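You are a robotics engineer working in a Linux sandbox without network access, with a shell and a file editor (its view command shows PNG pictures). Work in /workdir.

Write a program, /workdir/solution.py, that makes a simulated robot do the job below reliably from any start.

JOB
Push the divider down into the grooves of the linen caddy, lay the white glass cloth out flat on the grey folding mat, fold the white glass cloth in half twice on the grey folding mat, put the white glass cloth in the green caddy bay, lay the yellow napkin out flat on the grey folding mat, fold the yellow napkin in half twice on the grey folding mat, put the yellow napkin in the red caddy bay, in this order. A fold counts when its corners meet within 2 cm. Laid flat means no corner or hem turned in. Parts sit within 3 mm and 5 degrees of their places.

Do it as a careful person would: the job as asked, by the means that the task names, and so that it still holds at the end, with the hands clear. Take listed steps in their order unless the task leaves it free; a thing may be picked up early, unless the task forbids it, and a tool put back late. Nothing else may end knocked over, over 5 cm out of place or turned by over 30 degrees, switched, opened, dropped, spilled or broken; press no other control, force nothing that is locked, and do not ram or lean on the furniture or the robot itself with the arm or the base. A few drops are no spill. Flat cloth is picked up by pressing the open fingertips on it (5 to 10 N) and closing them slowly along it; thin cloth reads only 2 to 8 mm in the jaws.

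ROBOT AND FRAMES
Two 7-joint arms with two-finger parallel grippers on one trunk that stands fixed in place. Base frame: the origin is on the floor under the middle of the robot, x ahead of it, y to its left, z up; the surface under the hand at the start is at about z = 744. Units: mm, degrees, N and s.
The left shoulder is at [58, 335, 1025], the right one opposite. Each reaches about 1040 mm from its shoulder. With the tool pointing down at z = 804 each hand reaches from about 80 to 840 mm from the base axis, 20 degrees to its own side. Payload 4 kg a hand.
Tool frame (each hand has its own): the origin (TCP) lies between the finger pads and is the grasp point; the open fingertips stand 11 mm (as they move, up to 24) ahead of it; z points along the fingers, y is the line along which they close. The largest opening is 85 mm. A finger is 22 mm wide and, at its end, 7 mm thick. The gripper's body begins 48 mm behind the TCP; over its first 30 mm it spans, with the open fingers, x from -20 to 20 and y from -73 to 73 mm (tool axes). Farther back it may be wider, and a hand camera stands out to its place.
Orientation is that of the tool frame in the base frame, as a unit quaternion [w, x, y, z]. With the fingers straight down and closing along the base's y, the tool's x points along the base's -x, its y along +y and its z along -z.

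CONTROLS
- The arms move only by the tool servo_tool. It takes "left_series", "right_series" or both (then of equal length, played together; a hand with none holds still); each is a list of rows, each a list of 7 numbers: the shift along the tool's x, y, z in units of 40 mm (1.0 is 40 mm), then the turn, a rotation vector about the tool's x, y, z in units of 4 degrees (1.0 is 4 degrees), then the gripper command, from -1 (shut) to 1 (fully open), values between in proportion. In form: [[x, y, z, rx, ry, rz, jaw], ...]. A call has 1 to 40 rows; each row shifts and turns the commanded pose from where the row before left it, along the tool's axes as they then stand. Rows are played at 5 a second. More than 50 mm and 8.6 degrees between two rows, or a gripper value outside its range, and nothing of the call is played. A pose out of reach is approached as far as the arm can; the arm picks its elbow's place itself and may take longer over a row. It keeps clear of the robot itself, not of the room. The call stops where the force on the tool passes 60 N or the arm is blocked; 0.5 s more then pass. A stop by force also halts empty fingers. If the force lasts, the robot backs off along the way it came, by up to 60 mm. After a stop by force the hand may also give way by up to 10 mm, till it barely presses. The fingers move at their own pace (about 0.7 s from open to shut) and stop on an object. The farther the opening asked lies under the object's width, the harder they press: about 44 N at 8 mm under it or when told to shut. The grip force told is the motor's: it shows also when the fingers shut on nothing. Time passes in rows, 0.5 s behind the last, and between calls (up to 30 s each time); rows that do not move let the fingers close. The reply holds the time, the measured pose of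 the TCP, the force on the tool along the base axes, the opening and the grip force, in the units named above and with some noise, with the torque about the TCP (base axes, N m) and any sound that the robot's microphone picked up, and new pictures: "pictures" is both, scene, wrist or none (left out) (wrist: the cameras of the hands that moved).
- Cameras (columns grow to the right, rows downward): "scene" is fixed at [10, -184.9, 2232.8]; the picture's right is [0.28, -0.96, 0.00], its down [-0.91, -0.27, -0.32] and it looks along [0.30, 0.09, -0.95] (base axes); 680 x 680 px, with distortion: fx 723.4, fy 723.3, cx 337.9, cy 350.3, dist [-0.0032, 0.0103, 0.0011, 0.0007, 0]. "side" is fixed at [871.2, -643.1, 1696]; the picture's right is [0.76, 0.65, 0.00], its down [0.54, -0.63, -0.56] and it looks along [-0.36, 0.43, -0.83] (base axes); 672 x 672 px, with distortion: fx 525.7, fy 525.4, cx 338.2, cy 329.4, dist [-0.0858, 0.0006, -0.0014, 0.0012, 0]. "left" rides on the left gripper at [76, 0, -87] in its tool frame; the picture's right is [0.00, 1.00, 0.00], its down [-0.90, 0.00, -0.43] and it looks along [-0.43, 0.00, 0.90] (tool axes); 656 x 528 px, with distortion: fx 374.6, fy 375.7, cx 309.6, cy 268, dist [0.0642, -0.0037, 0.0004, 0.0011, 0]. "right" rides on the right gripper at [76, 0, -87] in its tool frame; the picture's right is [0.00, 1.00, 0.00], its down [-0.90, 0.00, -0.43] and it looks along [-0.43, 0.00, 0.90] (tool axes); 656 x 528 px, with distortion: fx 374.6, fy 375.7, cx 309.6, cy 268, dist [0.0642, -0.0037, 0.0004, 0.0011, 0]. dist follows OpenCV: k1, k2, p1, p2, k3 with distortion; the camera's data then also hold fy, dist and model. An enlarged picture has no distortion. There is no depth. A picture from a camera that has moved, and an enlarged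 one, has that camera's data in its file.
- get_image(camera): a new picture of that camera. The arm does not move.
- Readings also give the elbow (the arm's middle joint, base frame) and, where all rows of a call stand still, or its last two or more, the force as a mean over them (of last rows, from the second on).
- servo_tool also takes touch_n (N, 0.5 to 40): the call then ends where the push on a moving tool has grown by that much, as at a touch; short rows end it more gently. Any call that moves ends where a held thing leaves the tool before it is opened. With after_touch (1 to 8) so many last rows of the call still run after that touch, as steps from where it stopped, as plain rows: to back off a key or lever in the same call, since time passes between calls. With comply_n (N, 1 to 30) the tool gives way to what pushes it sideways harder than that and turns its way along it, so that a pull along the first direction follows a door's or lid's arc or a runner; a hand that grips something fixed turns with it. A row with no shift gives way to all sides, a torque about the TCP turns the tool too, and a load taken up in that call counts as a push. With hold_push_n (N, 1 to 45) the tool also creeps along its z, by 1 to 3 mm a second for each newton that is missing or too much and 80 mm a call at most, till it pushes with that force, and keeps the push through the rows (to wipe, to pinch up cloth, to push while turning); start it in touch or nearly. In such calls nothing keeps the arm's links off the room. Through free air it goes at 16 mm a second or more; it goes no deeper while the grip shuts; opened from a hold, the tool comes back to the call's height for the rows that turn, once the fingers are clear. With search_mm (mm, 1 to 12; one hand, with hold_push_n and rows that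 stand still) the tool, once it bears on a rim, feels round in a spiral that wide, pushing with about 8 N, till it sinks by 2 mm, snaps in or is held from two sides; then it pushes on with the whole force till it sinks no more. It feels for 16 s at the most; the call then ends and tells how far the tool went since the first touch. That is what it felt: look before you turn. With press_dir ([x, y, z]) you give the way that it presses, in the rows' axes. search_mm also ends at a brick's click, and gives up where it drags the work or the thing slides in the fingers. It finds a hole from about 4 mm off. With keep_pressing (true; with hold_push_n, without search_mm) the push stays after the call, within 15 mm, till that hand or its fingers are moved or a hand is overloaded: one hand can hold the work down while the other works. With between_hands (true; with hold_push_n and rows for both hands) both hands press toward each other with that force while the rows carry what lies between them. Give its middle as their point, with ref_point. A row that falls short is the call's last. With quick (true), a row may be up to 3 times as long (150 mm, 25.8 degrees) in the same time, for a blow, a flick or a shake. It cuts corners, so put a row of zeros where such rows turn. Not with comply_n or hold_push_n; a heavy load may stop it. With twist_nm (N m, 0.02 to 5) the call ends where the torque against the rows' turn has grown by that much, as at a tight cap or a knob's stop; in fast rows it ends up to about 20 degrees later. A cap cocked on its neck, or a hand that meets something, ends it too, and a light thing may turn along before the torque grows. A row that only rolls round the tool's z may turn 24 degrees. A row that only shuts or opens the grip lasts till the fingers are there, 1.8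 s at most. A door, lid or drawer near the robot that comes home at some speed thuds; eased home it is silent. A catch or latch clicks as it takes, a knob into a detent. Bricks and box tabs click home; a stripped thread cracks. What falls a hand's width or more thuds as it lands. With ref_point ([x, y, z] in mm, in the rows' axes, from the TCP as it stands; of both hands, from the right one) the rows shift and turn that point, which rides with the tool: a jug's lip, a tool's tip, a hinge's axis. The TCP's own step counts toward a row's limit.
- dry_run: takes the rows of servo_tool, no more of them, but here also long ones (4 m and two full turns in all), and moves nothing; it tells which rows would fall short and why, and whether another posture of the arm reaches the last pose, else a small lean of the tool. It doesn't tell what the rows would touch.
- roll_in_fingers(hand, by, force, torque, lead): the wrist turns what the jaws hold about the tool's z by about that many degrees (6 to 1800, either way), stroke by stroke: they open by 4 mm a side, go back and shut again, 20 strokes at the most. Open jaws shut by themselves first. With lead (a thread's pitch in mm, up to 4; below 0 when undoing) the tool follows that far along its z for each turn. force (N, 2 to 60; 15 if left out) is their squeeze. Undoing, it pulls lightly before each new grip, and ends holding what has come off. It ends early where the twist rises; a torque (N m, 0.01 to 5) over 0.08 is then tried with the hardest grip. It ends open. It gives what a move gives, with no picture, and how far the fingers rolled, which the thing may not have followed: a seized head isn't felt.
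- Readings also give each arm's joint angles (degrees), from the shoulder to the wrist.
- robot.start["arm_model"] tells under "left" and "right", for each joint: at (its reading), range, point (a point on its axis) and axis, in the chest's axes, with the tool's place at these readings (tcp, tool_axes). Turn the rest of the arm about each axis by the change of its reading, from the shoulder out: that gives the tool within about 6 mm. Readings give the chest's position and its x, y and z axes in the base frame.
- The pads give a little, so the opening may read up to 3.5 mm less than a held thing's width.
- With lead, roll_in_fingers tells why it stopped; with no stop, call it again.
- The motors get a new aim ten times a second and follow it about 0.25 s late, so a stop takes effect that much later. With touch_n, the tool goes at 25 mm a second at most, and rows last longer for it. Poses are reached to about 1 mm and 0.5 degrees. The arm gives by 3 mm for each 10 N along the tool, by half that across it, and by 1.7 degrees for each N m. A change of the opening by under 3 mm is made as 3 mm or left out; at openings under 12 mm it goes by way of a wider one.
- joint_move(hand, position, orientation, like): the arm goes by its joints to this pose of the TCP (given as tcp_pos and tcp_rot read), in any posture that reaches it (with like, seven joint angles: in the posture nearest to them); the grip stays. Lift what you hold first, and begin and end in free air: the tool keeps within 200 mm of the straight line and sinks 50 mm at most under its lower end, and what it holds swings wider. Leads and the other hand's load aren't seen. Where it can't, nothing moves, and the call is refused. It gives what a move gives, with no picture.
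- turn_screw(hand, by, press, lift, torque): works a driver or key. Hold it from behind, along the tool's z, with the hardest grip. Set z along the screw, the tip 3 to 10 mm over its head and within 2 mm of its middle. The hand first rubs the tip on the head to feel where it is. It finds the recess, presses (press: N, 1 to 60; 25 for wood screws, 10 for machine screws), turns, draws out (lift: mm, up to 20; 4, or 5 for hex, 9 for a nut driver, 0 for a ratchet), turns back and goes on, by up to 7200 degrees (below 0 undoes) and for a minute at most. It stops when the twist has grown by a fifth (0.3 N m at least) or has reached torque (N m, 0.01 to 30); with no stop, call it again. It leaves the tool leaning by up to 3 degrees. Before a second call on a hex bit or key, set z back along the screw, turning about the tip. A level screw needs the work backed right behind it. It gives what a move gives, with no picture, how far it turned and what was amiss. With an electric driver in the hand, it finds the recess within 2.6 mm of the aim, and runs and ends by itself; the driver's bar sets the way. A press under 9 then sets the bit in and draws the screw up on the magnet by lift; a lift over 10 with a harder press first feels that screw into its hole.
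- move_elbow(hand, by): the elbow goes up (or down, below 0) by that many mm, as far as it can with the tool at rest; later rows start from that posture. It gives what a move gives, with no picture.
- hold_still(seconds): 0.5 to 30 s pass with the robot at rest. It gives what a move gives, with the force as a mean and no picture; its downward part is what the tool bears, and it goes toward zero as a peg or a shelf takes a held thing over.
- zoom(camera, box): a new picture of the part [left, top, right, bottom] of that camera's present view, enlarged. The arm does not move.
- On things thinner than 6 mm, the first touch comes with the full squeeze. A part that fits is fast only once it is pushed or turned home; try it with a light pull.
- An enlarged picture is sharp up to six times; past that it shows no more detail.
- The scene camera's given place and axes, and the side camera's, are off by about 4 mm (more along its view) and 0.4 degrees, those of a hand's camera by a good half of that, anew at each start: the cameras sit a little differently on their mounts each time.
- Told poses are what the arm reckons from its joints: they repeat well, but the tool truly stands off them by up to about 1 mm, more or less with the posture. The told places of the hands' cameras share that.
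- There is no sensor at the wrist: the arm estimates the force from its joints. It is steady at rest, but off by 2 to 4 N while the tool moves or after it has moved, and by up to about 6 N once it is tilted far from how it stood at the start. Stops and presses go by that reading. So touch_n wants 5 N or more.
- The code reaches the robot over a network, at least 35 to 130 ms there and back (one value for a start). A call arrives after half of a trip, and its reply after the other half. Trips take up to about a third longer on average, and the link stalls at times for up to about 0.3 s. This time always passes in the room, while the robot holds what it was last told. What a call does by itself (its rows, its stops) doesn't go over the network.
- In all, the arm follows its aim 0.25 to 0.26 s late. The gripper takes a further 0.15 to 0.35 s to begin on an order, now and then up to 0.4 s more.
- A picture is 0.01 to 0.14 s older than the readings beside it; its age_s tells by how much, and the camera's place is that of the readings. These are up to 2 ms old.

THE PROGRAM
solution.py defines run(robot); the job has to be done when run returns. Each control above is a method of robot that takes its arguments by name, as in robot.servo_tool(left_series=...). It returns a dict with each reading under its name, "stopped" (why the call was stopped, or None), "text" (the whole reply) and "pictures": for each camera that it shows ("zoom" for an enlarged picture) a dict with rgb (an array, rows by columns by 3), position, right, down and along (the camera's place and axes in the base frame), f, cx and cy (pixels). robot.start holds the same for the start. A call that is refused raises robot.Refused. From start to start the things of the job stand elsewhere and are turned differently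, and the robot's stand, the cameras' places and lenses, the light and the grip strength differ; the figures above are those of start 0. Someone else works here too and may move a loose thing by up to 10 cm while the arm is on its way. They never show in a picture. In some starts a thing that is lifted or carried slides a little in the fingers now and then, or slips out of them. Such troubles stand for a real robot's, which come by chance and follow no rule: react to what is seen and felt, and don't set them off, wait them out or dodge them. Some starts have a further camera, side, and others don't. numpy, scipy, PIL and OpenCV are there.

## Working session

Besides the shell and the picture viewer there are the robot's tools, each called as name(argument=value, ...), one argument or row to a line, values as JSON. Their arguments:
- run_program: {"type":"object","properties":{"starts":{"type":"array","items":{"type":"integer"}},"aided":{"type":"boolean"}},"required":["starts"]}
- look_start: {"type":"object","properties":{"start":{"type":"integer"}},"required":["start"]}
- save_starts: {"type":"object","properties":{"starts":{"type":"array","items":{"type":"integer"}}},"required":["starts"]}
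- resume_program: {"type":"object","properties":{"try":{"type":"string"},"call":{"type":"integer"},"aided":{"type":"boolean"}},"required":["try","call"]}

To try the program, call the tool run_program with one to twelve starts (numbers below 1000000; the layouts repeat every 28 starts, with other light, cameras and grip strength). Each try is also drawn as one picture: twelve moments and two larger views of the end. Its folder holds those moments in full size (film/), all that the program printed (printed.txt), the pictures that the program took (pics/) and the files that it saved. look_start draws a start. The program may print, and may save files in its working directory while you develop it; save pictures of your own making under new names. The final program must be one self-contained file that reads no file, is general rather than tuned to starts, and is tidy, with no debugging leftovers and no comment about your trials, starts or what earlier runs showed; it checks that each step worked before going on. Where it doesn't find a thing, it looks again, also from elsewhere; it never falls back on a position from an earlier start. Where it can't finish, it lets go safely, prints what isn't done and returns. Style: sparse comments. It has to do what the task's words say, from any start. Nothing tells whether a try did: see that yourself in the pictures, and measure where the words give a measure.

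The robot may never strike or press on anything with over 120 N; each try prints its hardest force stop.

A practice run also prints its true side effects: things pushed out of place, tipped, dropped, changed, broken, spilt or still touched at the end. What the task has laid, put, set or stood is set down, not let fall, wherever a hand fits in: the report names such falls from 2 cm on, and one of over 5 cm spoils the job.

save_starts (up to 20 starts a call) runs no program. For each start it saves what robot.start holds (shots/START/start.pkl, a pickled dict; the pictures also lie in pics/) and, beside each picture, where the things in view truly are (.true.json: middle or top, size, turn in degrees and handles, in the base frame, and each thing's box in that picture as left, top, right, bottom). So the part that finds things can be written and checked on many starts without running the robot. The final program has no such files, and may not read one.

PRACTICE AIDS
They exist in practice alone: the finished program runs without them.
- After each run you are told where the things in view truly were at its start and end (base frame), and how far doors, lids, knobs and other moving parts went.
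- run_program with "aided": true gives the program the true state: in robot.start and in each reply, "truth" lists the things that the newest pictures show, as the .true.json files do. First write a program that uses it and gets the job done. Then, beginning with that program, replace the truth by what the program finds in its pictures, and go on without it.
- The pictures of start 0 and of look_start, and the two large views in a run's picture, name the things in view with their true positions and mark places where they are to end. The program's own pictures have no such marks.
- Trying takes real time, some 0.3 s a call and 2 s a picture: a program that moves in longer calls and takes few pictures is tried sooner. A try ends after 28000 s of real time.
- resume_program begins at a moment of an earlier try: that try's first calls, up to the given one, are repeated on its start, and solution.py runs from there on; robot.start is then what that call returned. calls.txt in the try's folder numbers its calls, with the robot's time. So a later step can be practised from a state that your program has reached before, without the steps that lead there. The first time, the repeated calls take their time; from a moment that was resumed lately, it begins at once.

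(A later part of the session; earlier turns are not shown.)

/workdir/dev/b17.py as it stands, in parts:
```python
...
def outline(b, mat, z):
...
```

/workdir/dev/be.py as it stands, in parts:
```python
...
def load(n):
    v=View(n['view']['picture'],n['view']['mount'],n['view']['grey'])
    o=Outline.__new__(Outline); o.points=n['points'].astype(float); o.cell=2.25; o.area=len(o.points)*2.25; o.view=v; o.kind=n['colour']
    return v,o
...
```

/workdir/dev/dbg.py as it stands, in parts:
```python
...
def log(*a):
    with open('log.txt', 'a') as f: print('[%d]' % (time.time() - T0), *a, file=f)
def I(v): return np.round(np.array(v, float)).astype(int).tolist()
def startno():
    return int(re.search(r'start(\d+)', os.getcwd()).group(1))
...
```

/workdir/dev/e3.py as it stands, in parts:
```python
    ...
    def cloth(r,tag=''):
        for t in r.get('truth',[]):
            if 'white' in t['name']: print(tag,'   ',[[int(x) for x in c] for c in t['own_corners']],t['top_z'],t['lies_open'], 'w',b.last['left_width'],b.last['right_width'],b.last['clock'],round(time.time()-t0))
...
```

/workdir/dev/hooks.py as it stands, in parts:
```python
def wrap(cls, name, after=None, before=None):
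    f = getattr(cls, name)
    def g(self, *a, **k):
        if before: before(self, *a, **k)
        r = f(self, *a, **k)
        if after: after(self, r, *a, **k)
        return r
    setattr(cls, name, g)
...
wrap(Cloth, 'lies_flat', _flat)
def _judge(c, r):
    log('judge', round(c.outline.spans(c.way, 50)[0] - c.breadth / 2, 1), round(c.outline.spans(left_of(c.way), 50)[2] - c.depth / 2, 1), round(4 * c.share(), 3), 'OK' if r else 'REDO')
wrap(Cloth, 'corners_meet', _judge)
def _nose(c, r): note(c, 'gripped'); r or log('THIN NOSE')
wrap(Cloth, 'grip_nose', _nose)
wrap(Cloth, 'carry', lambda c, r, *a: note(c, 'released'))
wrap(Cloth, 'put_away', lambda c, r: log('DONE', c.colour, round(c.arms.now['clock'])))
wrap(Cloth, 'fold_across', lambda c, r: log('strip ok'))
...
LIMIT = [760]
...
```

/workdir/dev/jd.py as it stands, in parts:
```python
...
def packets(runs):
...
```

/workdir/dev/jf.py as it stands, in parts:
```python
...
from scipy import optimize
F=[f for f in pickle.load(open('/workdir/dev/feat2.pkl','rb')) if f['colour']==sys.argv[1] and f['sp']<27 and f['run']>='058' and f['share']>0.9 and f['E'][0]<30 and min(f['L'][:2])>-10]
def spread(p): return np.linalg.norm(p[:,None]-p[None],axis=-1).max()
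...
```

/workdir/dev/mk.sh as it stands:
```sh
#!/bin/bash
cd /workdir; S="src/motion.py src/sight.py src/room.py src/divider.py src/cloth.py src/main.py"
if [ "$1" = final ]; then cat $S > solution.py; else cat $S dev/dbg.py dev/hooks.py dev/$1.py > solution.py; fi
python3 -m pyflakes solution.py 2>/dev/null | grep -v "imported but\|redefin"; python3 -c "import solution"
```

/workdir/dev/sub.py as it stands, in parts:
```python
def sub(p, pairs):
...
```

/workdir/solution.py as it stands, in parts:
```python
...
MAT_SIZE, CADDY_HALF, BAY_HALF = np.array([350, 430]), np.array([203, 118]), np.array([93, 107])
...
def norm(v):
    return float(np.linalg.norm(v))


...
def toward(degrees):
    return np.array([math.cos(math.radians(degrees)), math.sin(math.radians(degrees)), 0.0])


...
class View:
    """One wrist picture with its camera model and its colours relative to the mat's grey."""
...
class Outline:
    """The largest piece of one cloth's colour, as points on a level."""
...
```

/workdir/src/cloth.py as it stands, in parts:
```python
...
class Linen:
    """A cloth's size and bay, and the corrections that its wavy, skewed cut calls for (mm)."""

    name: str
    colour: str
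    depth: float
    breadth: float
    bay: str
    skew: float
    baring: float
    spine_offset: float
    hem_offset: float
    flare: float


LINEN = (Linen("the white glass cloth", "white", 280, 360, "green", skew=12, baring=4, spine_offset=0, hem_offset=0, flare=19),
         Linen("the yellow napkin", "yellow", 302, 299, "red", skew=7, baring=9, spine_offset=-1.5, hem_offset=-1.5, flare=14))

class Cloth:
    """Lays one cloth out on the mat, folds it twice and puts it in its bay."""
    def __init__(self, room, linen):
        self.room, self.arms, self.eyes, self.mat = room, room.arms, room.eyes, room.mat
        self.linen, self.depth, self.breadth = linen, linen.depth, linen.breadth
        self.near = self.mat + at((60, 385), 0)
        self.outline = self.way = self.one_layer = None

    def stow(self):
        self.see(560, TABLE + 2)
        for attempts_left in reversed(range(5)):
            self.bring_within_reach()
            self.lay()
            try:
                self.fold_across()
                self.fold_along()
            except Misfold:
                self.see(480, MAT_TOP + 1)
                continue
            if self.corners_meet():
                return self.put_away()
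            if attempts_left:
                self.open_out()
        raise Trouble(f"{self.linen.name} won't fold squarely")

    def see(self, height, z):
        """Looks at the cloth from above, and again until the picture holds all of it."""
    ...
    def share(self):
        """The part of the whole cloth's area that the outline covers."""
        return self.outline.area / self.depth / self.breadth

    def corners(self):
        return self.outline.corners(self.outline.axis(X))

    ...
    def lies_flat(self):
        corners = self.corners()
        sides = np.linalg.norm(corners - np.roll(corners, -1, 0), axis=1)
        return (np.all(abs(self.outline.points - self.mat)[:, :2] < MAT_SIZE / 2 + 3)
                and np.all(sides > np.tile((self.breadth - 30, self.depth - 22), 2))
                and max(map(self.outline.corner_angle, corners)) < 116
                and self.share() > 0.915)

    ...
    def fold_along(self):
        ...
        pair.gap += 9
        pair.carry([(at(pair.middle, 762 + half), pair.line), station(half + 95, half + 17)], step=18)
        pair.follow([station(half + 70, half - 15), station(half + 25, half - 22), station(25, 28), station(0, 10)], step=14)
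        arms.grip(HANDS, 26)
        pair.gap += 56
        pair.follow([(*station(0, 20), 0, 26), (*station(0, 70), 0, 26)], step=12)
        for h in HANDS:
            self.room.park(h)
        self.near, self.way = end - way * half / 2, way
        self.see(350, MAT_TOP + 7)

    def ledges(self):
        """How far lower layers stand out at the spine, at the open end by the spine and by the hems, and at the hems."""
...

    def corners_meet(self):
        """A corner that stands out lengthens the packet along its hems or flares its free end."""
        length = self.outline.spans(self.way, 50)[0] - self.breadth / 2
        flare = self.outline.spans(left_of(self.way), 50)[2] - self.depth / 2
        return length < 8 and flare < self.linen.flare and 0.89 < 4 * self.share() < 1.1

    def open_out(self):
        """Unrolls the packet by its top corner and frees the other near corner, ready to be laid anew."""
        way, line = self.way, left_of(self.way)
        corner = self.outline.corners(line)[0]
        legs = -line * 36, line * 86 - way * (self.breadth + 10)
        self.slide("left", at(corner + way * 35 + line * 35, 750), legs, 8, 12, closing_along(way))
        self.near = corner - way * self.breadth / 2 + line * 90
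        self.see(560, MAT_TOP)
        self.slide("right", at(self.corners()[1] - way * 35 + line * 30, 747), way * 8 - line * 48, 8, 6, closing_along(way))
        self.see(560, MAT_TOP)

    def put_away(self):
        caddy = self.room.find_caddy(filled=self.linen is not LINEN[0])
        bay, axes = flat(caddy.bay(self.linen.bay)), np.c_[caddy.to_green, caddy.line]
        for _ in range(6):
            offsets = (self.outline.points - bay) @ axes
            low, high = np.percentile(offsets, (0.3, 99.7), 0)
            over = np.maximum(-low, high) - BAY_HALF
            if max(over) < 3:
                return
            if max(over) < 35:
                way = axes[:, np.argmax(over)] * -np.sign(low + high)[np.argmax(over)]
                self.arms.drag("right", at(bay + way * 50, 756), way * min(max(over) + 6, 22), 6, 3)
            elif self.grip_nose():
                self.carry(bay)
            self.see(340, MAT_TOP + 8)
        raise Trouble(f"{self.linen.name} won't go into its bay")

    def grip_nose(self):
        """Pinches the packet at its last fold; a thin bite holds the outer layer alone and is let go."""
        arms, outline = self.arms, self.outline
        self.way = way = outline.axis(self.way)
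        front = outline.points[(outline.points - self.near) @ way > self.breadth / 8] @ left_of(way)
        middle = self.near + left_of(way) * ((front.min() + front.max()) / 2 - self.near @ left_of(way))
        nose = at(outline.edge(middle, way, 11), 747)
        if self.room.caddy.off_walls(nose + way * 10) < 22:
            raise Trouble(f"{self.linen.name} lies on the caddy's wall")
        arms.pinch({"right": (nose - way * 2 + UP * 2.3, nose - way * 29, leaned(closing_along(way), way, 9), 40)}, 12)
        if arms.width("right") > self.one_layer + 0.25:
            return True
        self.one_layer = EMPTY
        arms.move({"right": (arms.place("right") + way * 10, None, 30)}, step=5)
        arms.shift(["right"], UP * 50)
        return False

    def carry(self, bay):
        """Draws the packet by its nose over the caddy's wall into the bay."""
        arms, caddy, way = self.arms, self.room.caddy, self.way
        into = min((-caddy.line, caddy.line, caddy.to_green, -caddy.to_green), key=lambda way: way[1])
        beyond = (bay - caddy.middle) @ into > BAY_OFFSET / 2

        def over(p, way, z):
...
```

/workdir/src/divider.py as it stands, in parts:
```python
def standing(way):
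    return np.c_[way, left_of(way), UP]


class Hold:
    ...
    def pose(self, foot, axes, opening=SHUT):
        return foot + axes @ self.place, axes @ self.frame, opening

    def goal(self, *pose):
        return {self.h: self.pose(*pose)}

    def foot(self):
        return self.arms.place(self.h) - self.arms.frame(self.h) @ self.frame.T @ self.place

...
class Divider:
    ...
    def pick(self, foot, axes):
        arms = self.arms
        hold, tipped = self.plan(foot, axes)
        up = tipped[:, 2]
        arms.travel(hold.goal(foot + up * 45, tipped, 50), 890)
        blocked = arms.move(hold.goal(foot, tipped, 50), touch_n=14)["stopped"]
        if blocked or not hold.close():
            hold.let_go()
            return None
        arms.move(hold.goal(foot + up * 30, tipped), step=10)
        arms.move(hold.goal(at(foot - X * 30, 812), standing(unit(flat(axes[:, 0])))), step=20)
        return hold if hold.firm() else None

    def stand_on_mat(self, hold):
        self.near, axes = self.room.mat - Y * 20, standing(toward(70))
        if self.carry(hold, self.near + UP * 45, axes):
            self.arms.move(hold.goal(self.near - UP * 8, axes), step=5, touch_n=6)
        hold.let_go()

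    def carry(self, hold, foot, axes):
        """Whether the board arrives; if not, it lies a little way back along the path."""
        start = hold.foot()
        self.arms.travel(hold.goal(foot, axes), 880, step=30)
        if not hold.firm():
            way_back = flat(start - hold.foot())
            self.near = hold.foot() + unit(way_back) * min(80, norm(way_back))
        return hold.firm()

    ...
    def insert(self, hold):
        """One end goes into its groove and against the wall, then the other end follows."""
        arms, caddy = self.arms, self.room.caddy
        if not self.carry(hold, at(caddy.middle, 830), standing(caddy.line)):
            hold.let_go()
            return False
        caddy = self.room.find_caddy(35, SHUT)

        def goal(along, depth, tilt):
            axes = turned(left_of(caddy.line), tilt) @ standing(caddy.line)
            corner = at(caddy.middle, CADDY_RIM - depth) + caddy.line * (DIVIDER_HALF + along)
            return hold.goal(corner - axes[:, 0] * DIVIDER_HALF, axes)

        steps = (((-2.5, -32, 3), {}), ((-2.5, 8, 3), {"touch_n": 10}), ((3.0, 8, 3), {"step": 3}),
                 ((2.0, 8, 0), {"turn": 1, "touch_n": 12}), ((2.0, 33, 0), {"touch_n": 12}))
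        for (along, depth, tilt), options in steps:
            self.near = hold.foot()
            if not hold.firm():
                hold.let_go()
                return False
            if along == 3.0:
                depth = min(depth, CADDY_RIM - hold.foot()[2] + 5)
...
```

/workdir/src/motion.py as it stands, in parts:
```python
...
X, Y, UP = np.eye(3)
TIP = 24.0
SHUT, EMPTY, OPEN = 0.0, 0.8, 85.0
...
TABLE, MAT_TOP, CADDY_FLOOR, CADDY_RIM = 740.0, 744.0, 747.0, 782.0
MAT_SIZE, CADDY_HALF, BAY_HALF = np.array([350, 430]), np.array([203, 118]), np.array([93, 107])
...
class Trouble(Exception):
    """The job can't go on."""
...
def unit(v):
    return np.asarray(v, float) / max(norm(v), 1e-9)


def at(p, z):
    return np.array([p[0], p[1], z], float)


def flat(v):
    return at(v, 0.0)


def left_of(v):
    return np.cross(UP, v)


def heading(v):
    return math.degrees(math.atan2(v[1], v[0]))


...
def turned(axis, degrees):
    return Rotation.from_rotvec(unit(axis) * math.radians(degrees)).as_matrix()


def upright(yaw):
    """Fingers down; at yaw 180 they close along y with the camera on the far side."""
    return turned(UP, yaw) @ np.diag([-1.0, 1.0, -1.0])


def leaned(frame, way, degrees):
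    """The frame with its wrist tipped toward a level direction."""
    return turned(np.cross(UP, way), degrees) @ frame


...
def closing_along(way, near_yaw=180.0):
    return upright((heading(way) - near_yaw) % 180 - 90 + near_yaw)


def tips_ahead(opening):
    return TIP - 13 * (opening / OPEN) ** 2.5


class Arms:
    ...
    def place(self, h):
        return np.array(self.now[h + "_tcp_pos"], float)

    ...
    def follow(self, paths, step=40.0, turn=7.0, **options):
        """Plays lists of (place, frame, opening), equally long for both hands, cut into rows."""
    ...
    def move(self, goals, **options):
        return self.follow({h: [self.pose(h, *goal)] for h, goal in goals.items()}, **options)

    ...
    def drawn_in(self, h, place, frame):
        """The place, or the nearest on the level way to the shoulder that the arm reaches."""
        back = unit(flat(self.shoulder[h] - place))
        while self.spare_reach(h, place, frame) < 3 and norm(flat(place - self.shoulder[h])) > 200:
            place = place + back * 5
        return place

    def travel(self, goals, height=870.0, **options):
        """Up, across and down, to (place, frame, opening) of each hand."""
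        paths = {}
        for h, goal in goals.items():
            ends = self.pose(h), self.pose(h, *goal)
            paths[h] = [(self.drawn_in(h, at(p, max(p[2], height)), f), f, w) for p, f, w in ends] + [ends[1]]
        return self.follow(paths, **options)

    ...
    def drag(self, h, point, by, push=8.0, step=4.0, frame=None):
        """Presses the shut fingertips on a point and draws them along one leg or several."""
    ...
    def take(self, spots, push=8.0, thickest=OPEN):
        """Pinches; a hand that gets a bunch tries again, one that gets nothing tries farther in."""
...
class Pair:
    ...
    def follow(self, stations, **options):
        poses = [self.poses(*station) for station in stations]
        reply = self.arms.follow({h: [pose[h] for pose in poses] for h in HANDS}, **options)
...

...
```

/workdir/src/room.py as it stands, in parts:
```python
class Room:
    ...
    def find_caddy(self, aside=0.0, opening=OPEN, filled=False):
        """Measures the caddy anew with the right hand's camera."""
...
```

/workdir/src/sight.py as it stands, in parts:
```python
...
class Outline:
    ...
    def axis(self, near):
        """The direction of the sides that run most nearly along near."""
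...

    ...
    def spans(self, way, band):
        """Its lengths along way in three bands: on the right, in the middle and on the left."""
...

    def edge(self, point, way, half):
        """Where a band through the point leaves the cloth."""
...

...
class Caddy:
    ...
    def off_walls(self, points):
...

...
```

View /workdir/pics/m.png

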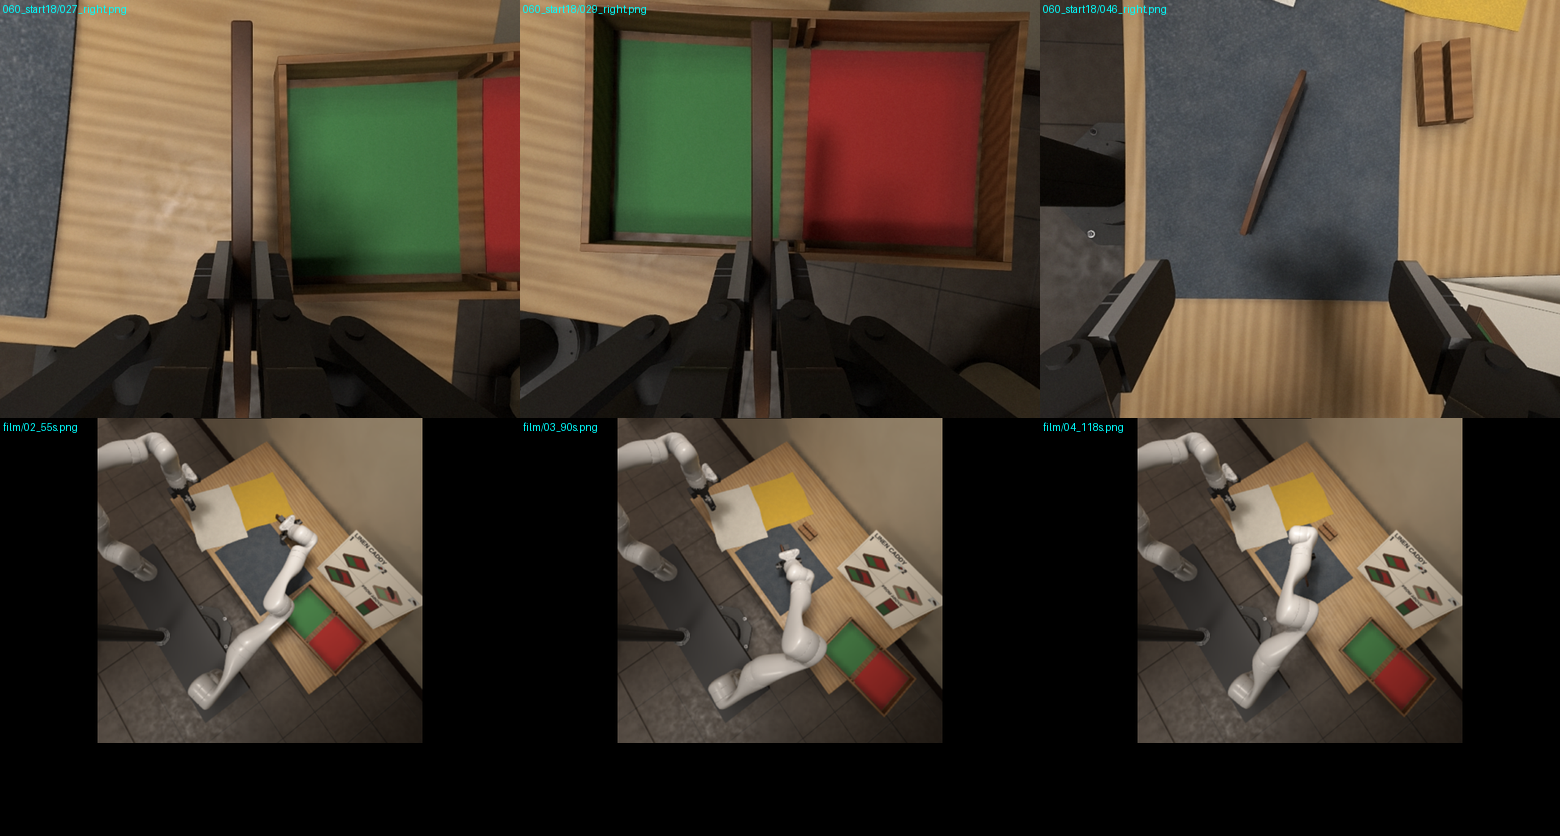

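```bash
cd /workdir && cat dev/sub.py && cp -r src dev/src_061 && cat > /tmp/ed.py <<'E'
import sys; sys.path.insert(0,'/workdir/dev')
from sub import sub
sub('/workdir/src/divider.py', [
("""        arms.move(hold.goal(at(foot - X * 30, 812), standing(unit(flat(axes[:, 0])))), step=20)
""","""        place, frame, _ = hold.pose(at(foot - X * 30, 812), standing(unit(flat(axes[:, 0]))))
        arms.move({"right": (arms.drawn_in("right", place, frame), frame)}, step=20)
"""),
("self.carry(hold, self.near + UP * 45, axes)","self.carry(hold, self.near + UP * 75, axes)"),
("""        \"\"\"Whether the board arrives; if not, it lies a little way back along the path.\"\"\"
        start = hold.foot()
        self.arms.travel(hold.goal(foot, axes), 880, step=30)
""","""        \"\"\"Carries the board high enough to clear the caddy if it droops; if it slips out, it lies a little way back.\"\"\"
        start = hold.foot()
        self.arms.travel(hold.goal(foot, axes), 935, step=30)
"""),
("at(caddy.middle, 830), standing","at(caddy.middle, 880), standing"),
("(((-2.5, -32, 3), {}),","(((-2.5, -80, 3), {}),"),
])
s=open('/workdir/src/cloth.py').read()
a=s.index('    def corners_meet(self):'); b=s.index('    def open_out(self):')
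s=s[:a]+'''    def even_out(self):
        """Turns the upper half about its nose, by a fingertip on its spine, until it covers the lower half."""
        half = self.breadth / 2
        for _ in range(3):
            spine, end, _, hems = self.ledges()
            fan = self.linen.fan + spine - 0.5 * end - 0.6 * hems
            if -9 < fan < 5 or abs(fan) > 30:
                return
            way = self.outline.axis(self.way)
            line, back = left_of(way), 55 if fan > 0 else half - 28 - end
            nose = self.outline.edge(self.near + line * 30, way, 15)
            spot = self.outline.edge(nose - way * back, line, 8) - line * (12 + spine * back / (half - 48))
            by = (7 * np.sign(fan) + fan / 1.5) * (way * 0.95 + line * back / half)
            self.arms.drag("right", at(spot, 752), by, 8, 3, upright(heading(line) + 180))
            self.see(350, MAT_TOP + 7)

    def corners_meet(self, slack=1.0):
        """A corner that stands out shows as a ledge, or makes the packet longer or wider."""
        spine, end_by_spine, end_by_hems, hems = self.ledges()
        way = self.outline.axis(self.way)
        length = max(self.outline.spans(way, 40)) - self.breadth / 2
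        nose, _, end = np.subtract(self.outline.spans(left_of(way), 40), self.depth / 2)
        worst = max((spine + end_by_spine) / 15, end_by_hems / 9, hems / 15, length / 6.2, nose / 9, end / 12.5, -end / 5.5)
        return worst < slack and 0.9 < 4 * self.share() < 1.09

'''+s[b:]
a=s.index('    def put_away(self):'); b=s.index('    def grip_nose(self):')
s=s[:a]+'''    def put_away(self):
        """Whether the packet gets into its bay squarely folded; if not, it ends on the mat."""
        for _ in range(3):
            self.even_out()
            if not self.corners_meet():
                break
            caddy = self.room.find_caddy(filled=self.linen is not LINEN[0])
            bay = flat(caddy.bay(self.linen.bay))
            if self.grip_nose():
                self.carry(bay)
                if self.settle(bay) and self.corners_meet(1.2):
                    return True
                self.take_out()
                break
            self.see(350, MAT_TOP + 7)
        return False

    def settle(self, bay):
        """Slides the packet along the bay's floor until it is off the walls."""
        axes = np.c_[self.room.caddy.to_green, self.room.caddy.line]
        for slides_left in (3, 2, 1, 0):
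            self.see(340, MAT_TOP + 8)
            low, high = np.percentile((self.outline.points - bay) @ axes, (0.3, 99.7), 0)
            over = np.maximum(-low, high) - BAY_HALF
            if not (3 <= max(over) < 35 and slides_left):
                return max(over) < 3
            way = axes[:, np.argmax(over)] * -np.sign(low + high)[np.argmax(over)]
            self.arms.drag("right", at(bay + way * 50, 756), way * min(max(over) + 6, 22), 6, 3)

    def take_out(self):
        """Lifts the packet by a pinch on top of its nose and lays it back where it was folded."""
        arms, half, way = self.arms, self.breadth / 2, self.outline.axis(self.way)
        spot, frame = self.outline.edge(self.near, way, 11) - way * 22, closing_along(left_of(way), 270)
        arms.travel({"right": (at(spot, 830), frame, 46)})
        arms.move({"right": (at(spot, 765),)}, step=10, touch_n=6)
        spot = at(spot, arms.place("right")[2] - tips_ahead(46))
        arms.take({"right": (spot, spot, frame, 46)}, 20)
        arms.move({"right": (at(spot, 805 + half + TIP),)}, step=20)
        nose, self.way = self.folded_at
        frame = turned(UP, heading(self.way) - heading(way)) @ frame
        poses = [(at(nose - self.way * back, 745 + z + TIP), frame, SHUT)
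                 for back, z in ((half + 60, half + 60), (half + 25, half - 45), (45, 28), (20, 12))]
        arms.follow({"right": poses[:1]}, step=25)
        arms.follow({"right": poses[1:]}, step=15)
        arms.spread(["right"], 46)
        self.near = nose - self.way * half / 2
        self.see(350, MAT_TOP + 7)

'''+s[b:]
open('/workdir/src/cloth.py','w').write(s)
sub('/workdir/src/cloth.py', [
("    flare: float\n","    fan: float\n"),
("hem_offset=0, flare=19)","hem_offset=0, fan=-2)"),
("spine_offset=-1.5, hem_offset=-1.5, flare=14)","spine_offset=-0.3, hem_offset=-1.5, fan=3)"),
("self.outline = self.way = self.one_layer = None","self.outline = self.way = self.one_layer = self.folded_at = None"),
("for attempts_left in reversed(range(5)):","for attempts_left in reversed(range(6)):"),
("""            if self.corners_meet():
                return self.put_away()
""","""            if self.put_away():
                return
"""),
("self.near, self.way = end - way * half / 2, way\n","self.near, self.way, self.folded_at = end - way * half / 2, way, (end, way)\n"),
("""        if self.room.caddy.off_walls(nose + way * 10) < 22:
            raise Trouble(f"{self.linen.name} lies on the caddy's wall")
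""",""),
("leaned(closing_along(way), way, 9), 40)","leaned(closing_along(way), way, 16), 40)"),
])
E
python3 /tmp/ed.py && sed -n '/def carry(self, bay)/,$p' src/cloth.py
```

```text
def sub(p, pairs):
    s=open(p).read()
    for a,b in pairs:
        if isinstance(a,tuple):
            i=s.index(a[0]); j=s.index(a[1],i) if a[1] else len(s); s=s[:i]+b+s[j:]
        else:
            assert a in s,a; s=s.replace(a,b)
    open(p,'w').write(s)
    def carry(self, bay):
        """Draws the packet by its nose over the caddy's wall into the bay."""
        arms, caddy, way = self.arms, self.room.caddy, self.way
        into = min((-caddy.line, caddy.line, caddy.to_green, -caddy.to_green), key=lambda way: way[1])
        beyond = (bay - caddy.middle) @ into > BAY_OFFSET / 2

        def over(p, way, z):
            return at(p, z + TIP), closing_along(way), SHUT

        start, gate = flat(arms.tip("right")), bay - into * (150 + 2 * BAY_OFFSET * beyond)
        end = min(self.breadth / 4 - 18, 64 if abs(into @ caddy.to_green) > 0.5 else 74)
        route = [(-240, 807), (-140, 838), (-60, 838)] if beyond else [(-30, 807)]
        path = [over(bay + into * along, into, z) for along, z in route + [(end - 15, 790)] if along > (start - bay) @ into]
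        if (gate - start) @ into > 0:
            length = norm(gate - start)
            curve = interpolate.CubicHermiteSpline((0, 1), (start, gate), (way * length, into * length))
            path[:0] = [over(curve(s), unit(curve(s, 1)) + way * (1 - s) + into * s, 755 + 52 * s) for s in np.linspace(0.1, 1, 10)]
        else:
            path[:0] = [over(start, way, 807)]
        arms.follow({"right": path + [over(bay + into * end, into, 762)]}, step=15)
        self.way = max((sign * arms.frame("right")[:, 1] for sign in (1, -1)), key=lambda v: v @ (way + into))
        self.way, self.near = unit(flat(self.way)), arms.tip("right") - into * (self.breadth / 4 - 18)
        arms.move({"right": (arms.place("right") + self.way * 4 + UP * 2, None, 26)}, step=3)
        arms.shift(["right"], UP * 80)
```

```bash
cd /workdir && cat > /tmp/ed.py <<'E'
import sys; sys.path.insert(0,'/workdir/dev')
from sub import sub
sub('/workdir/src/cloth.py', [
("self.outline = self.way = self.one_layer = self.folded_at = None","self.outline = self.way = self.one_layer = None"),
("self.near, self.way, self.folded_at = end - way * half / 2, way, (end, way)\n","self.near, self.way = end - way * half / 2, way\n"),
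("        nose, self.way = self.folded_at\n","        nose, self.way = self.mat - at((10, 40), 0), toward(-76)\n"),
("and lays it back where it was folded.","and lays it back on the mat."),
("""    def corners(self):
""","""    def on_mat(self):
        return np.all(abs(self.outline.points - self.mat)[:, :2] < MAT_SIZE / 2 + 3)

    def corners(self):
"""),
("(np.all(abs(self.outline.points - self.mat)[:, :2] < MAT_SIZE / 2 + 3)\n                and","(self.on_mat()\n                and"),
(("            if self.grip_nose():\n                self.carry(bay)","    def settle("),
"""            if not self.grip_nose():
                self.see(350, MAT_TOP + 7)
                continue
            self.carry(bay)
            if self.settle(bay) and self.corners_meet(1.2):
                return True
            if not self.on_mat():
                self.take_out()
                break
        return False

"""),
(("        route = [(-240, 807)","        self.way = max("),
"""        route = [(-240, 807), (-140, 838), (-60, 838)] if beyond else [(-30, 807)]
        curve = interpolate.CubicHermiteSpline((0, 1), (start, gate), np.array([way, into]) * norm(gate - start))
        path = [over(curve(s), unit(curve(s, 1)) + way * (1 - s) + into * s, 755 + 52 * s) for s in np.linspace(0.1, 1, 10)]
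        path += [over(bay + into * along, into, z) for along, z in route + [(end - 15, 790), (end, 762)]]
        arms.follow({"right": path}, step=15)
"""),
])
sub('/workdir/dev/hooks.py', [
(("def _judge(c, r):","def _nose"),
"""def _judge(c, r, slack=1.0):
    o = c.outline; way = o.axis(c.way)
    log('judge', slack, 'E', I(c.ledges()), 'L', I(np.array(o.spans(way, 40)) - c.breadth / 2), 'W', I(np.array(o.spans(left_of(way), 40)) - c.depth / 2), round(4 * c.share(), 2), 'OK' if r else 'REDO')
wrap(Cloth, 'corners_meet', _judge)
wrap(Cloth, 'even_out', None, lambda c: log('ledges', I(c.ledges()), 'one', c.one_layer))
wrap(Cloth, 'take_out', lambda c, r: log('TAKEN OUT'))
wrap(Cloth, 'open_out', lambda c, r: log('OPENED'))
"""),
("lambda c, r: log('DONE', c.colour,","lambda c, r: r and log('DONE', c.colour,"),
])
E
python3 /tmp/ed.py && cat > dev/e56.py <<'E'

FORCE = {'white': (25, 8, 23), 'yellow': (0, 27, 10, 14)}
_cm = Cloth.corners_meet
def _forced(c, slack=1.0):
    r = _cm(c, slack)
    if slack > 1 and startno() % 28 in FORCE[c.colour] and not getattr(c, 'forced', 0) and c.arms.now['clock'] < (400 if c.colour == 'white' else 600):
        c.forced = 1; log('FORCED'); return False
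    return r
Cloth.corners_meet = _forced
LIMIT[0] = 670
E
dev/mk.sh e56; sed -n '/def stow/,/def see/p;/def put_away/,/def settle/p' src/cloth.py; python3 - <<'E'
import sys; sys.path.insert(0,'/workdir')
import pickle, numpy as np
from solution import *
# offline check of the new judge on saved views
ALL=pickle.load(open('/workdir/dev/packets.pkl','rb'))
import solution
solution.log=lambda *a:None
res=[]
for n in ALL:
    if n['run']<'059' or n['sp']>70: continue
    v=View(n['view']['picture'],n['view']['mount'],n['view']['grey'])
    o=Outline.__new__(Outline); o.points=n['points'].astype(float); o.cell=2.25; o.area=len(o.points)*2.25; o.view=v; o.kind=n['colour']
    c=Cloth.__new__(Cloth); c.outline=o; c.way=n['way']; c.near=at(n['near'],751); c.colour=n['colour']
    c.breadth,c.depth=(360,280) if n['colour']=='white' else (299,302)
    res.append((n['colour'],round(n['sp']),bool(c.corners_meet())))
for col in ('white','yellow'):
    print(col,'pass',sorted(r[1] for r in res if r[0]==col and r[2])); print(col,'fail',sorted(r[1] for r in res if r[0]==col and not r[2]))
E
```

```text
    def stow(self):
        self.see(560, TABLE + 2)
        for attempts_left in reversed(range(6)):
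            self.bring_within_reach()
            self.lay()
            try:
                self.fold_across()
                self.fold_along()
            except Misfold:
                self.see(480, MAT_TOP + 1)
                continue
            if self.put_away():
                return
            if attempts_left:
                self.open_out()
        raise Trouble(f"{self.linen.name} won't fold squarely")

    def see(self, height, z):
    def put_away(self):
        """Whether the packet gets into its bay squarely folded; if not, it ends on the mat."""
        for _ in range(3):
            self.even_out()
            if not self.corners_meet():
                break
            caddy = self.room.find_caddy(filled=self.linen is not LINEN[0])
            bay = flat(caddy.bay(self.linen.bay))
            if not self.grip_nose():
                self.see(350, MAT_TOP + 7)
                continue
            self.carry(bay)
            if self.settle(bay) and self.corners_meet(1.2):
                return True
            if not self.on_mat():
                self.take_out()
                break
        return False

    def settle(self, bay):
white pass [10, 11, 12, 13, 14, 14, 15, 15, 16, 17, 17, 17, 18, 18, 18, 19, 19, 21, 22, 24, 25]
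white fail [16, 16, 17, 17, 18, 18, 25, 45, 54, 56, 57]
yellow pass [7, 7, 7, 9, 9, 11, 12, 12, 13, 13, 13, 13, 14, 14, 14, 14, 15, 15, 15, 15, 16, 16, 16, 16, 16, 17, 17, 17, 17, 17, 18, 18, 18, 18, 18, 18, 18, 19, 19, 20, 22, 22, 25, 26, 28, 31, 45]
yellow fail [11, 12, 16, 17, 18, 18, 18, 19, 19, 20, 20, 21, 21, 22, 22, 22, 23, 23, 23, 23, 24, 24, 24, 27, 28, 28, 28, 28, 29, 29, 32, 32, 33, 33, 33, 35, 35, 35, 35, 36, 37, 38, 38, 40, 40, 41, 41, 41, 42, 43, 43, 44, 45, 45, 47, 47, 51, 55, 57, 59]
```

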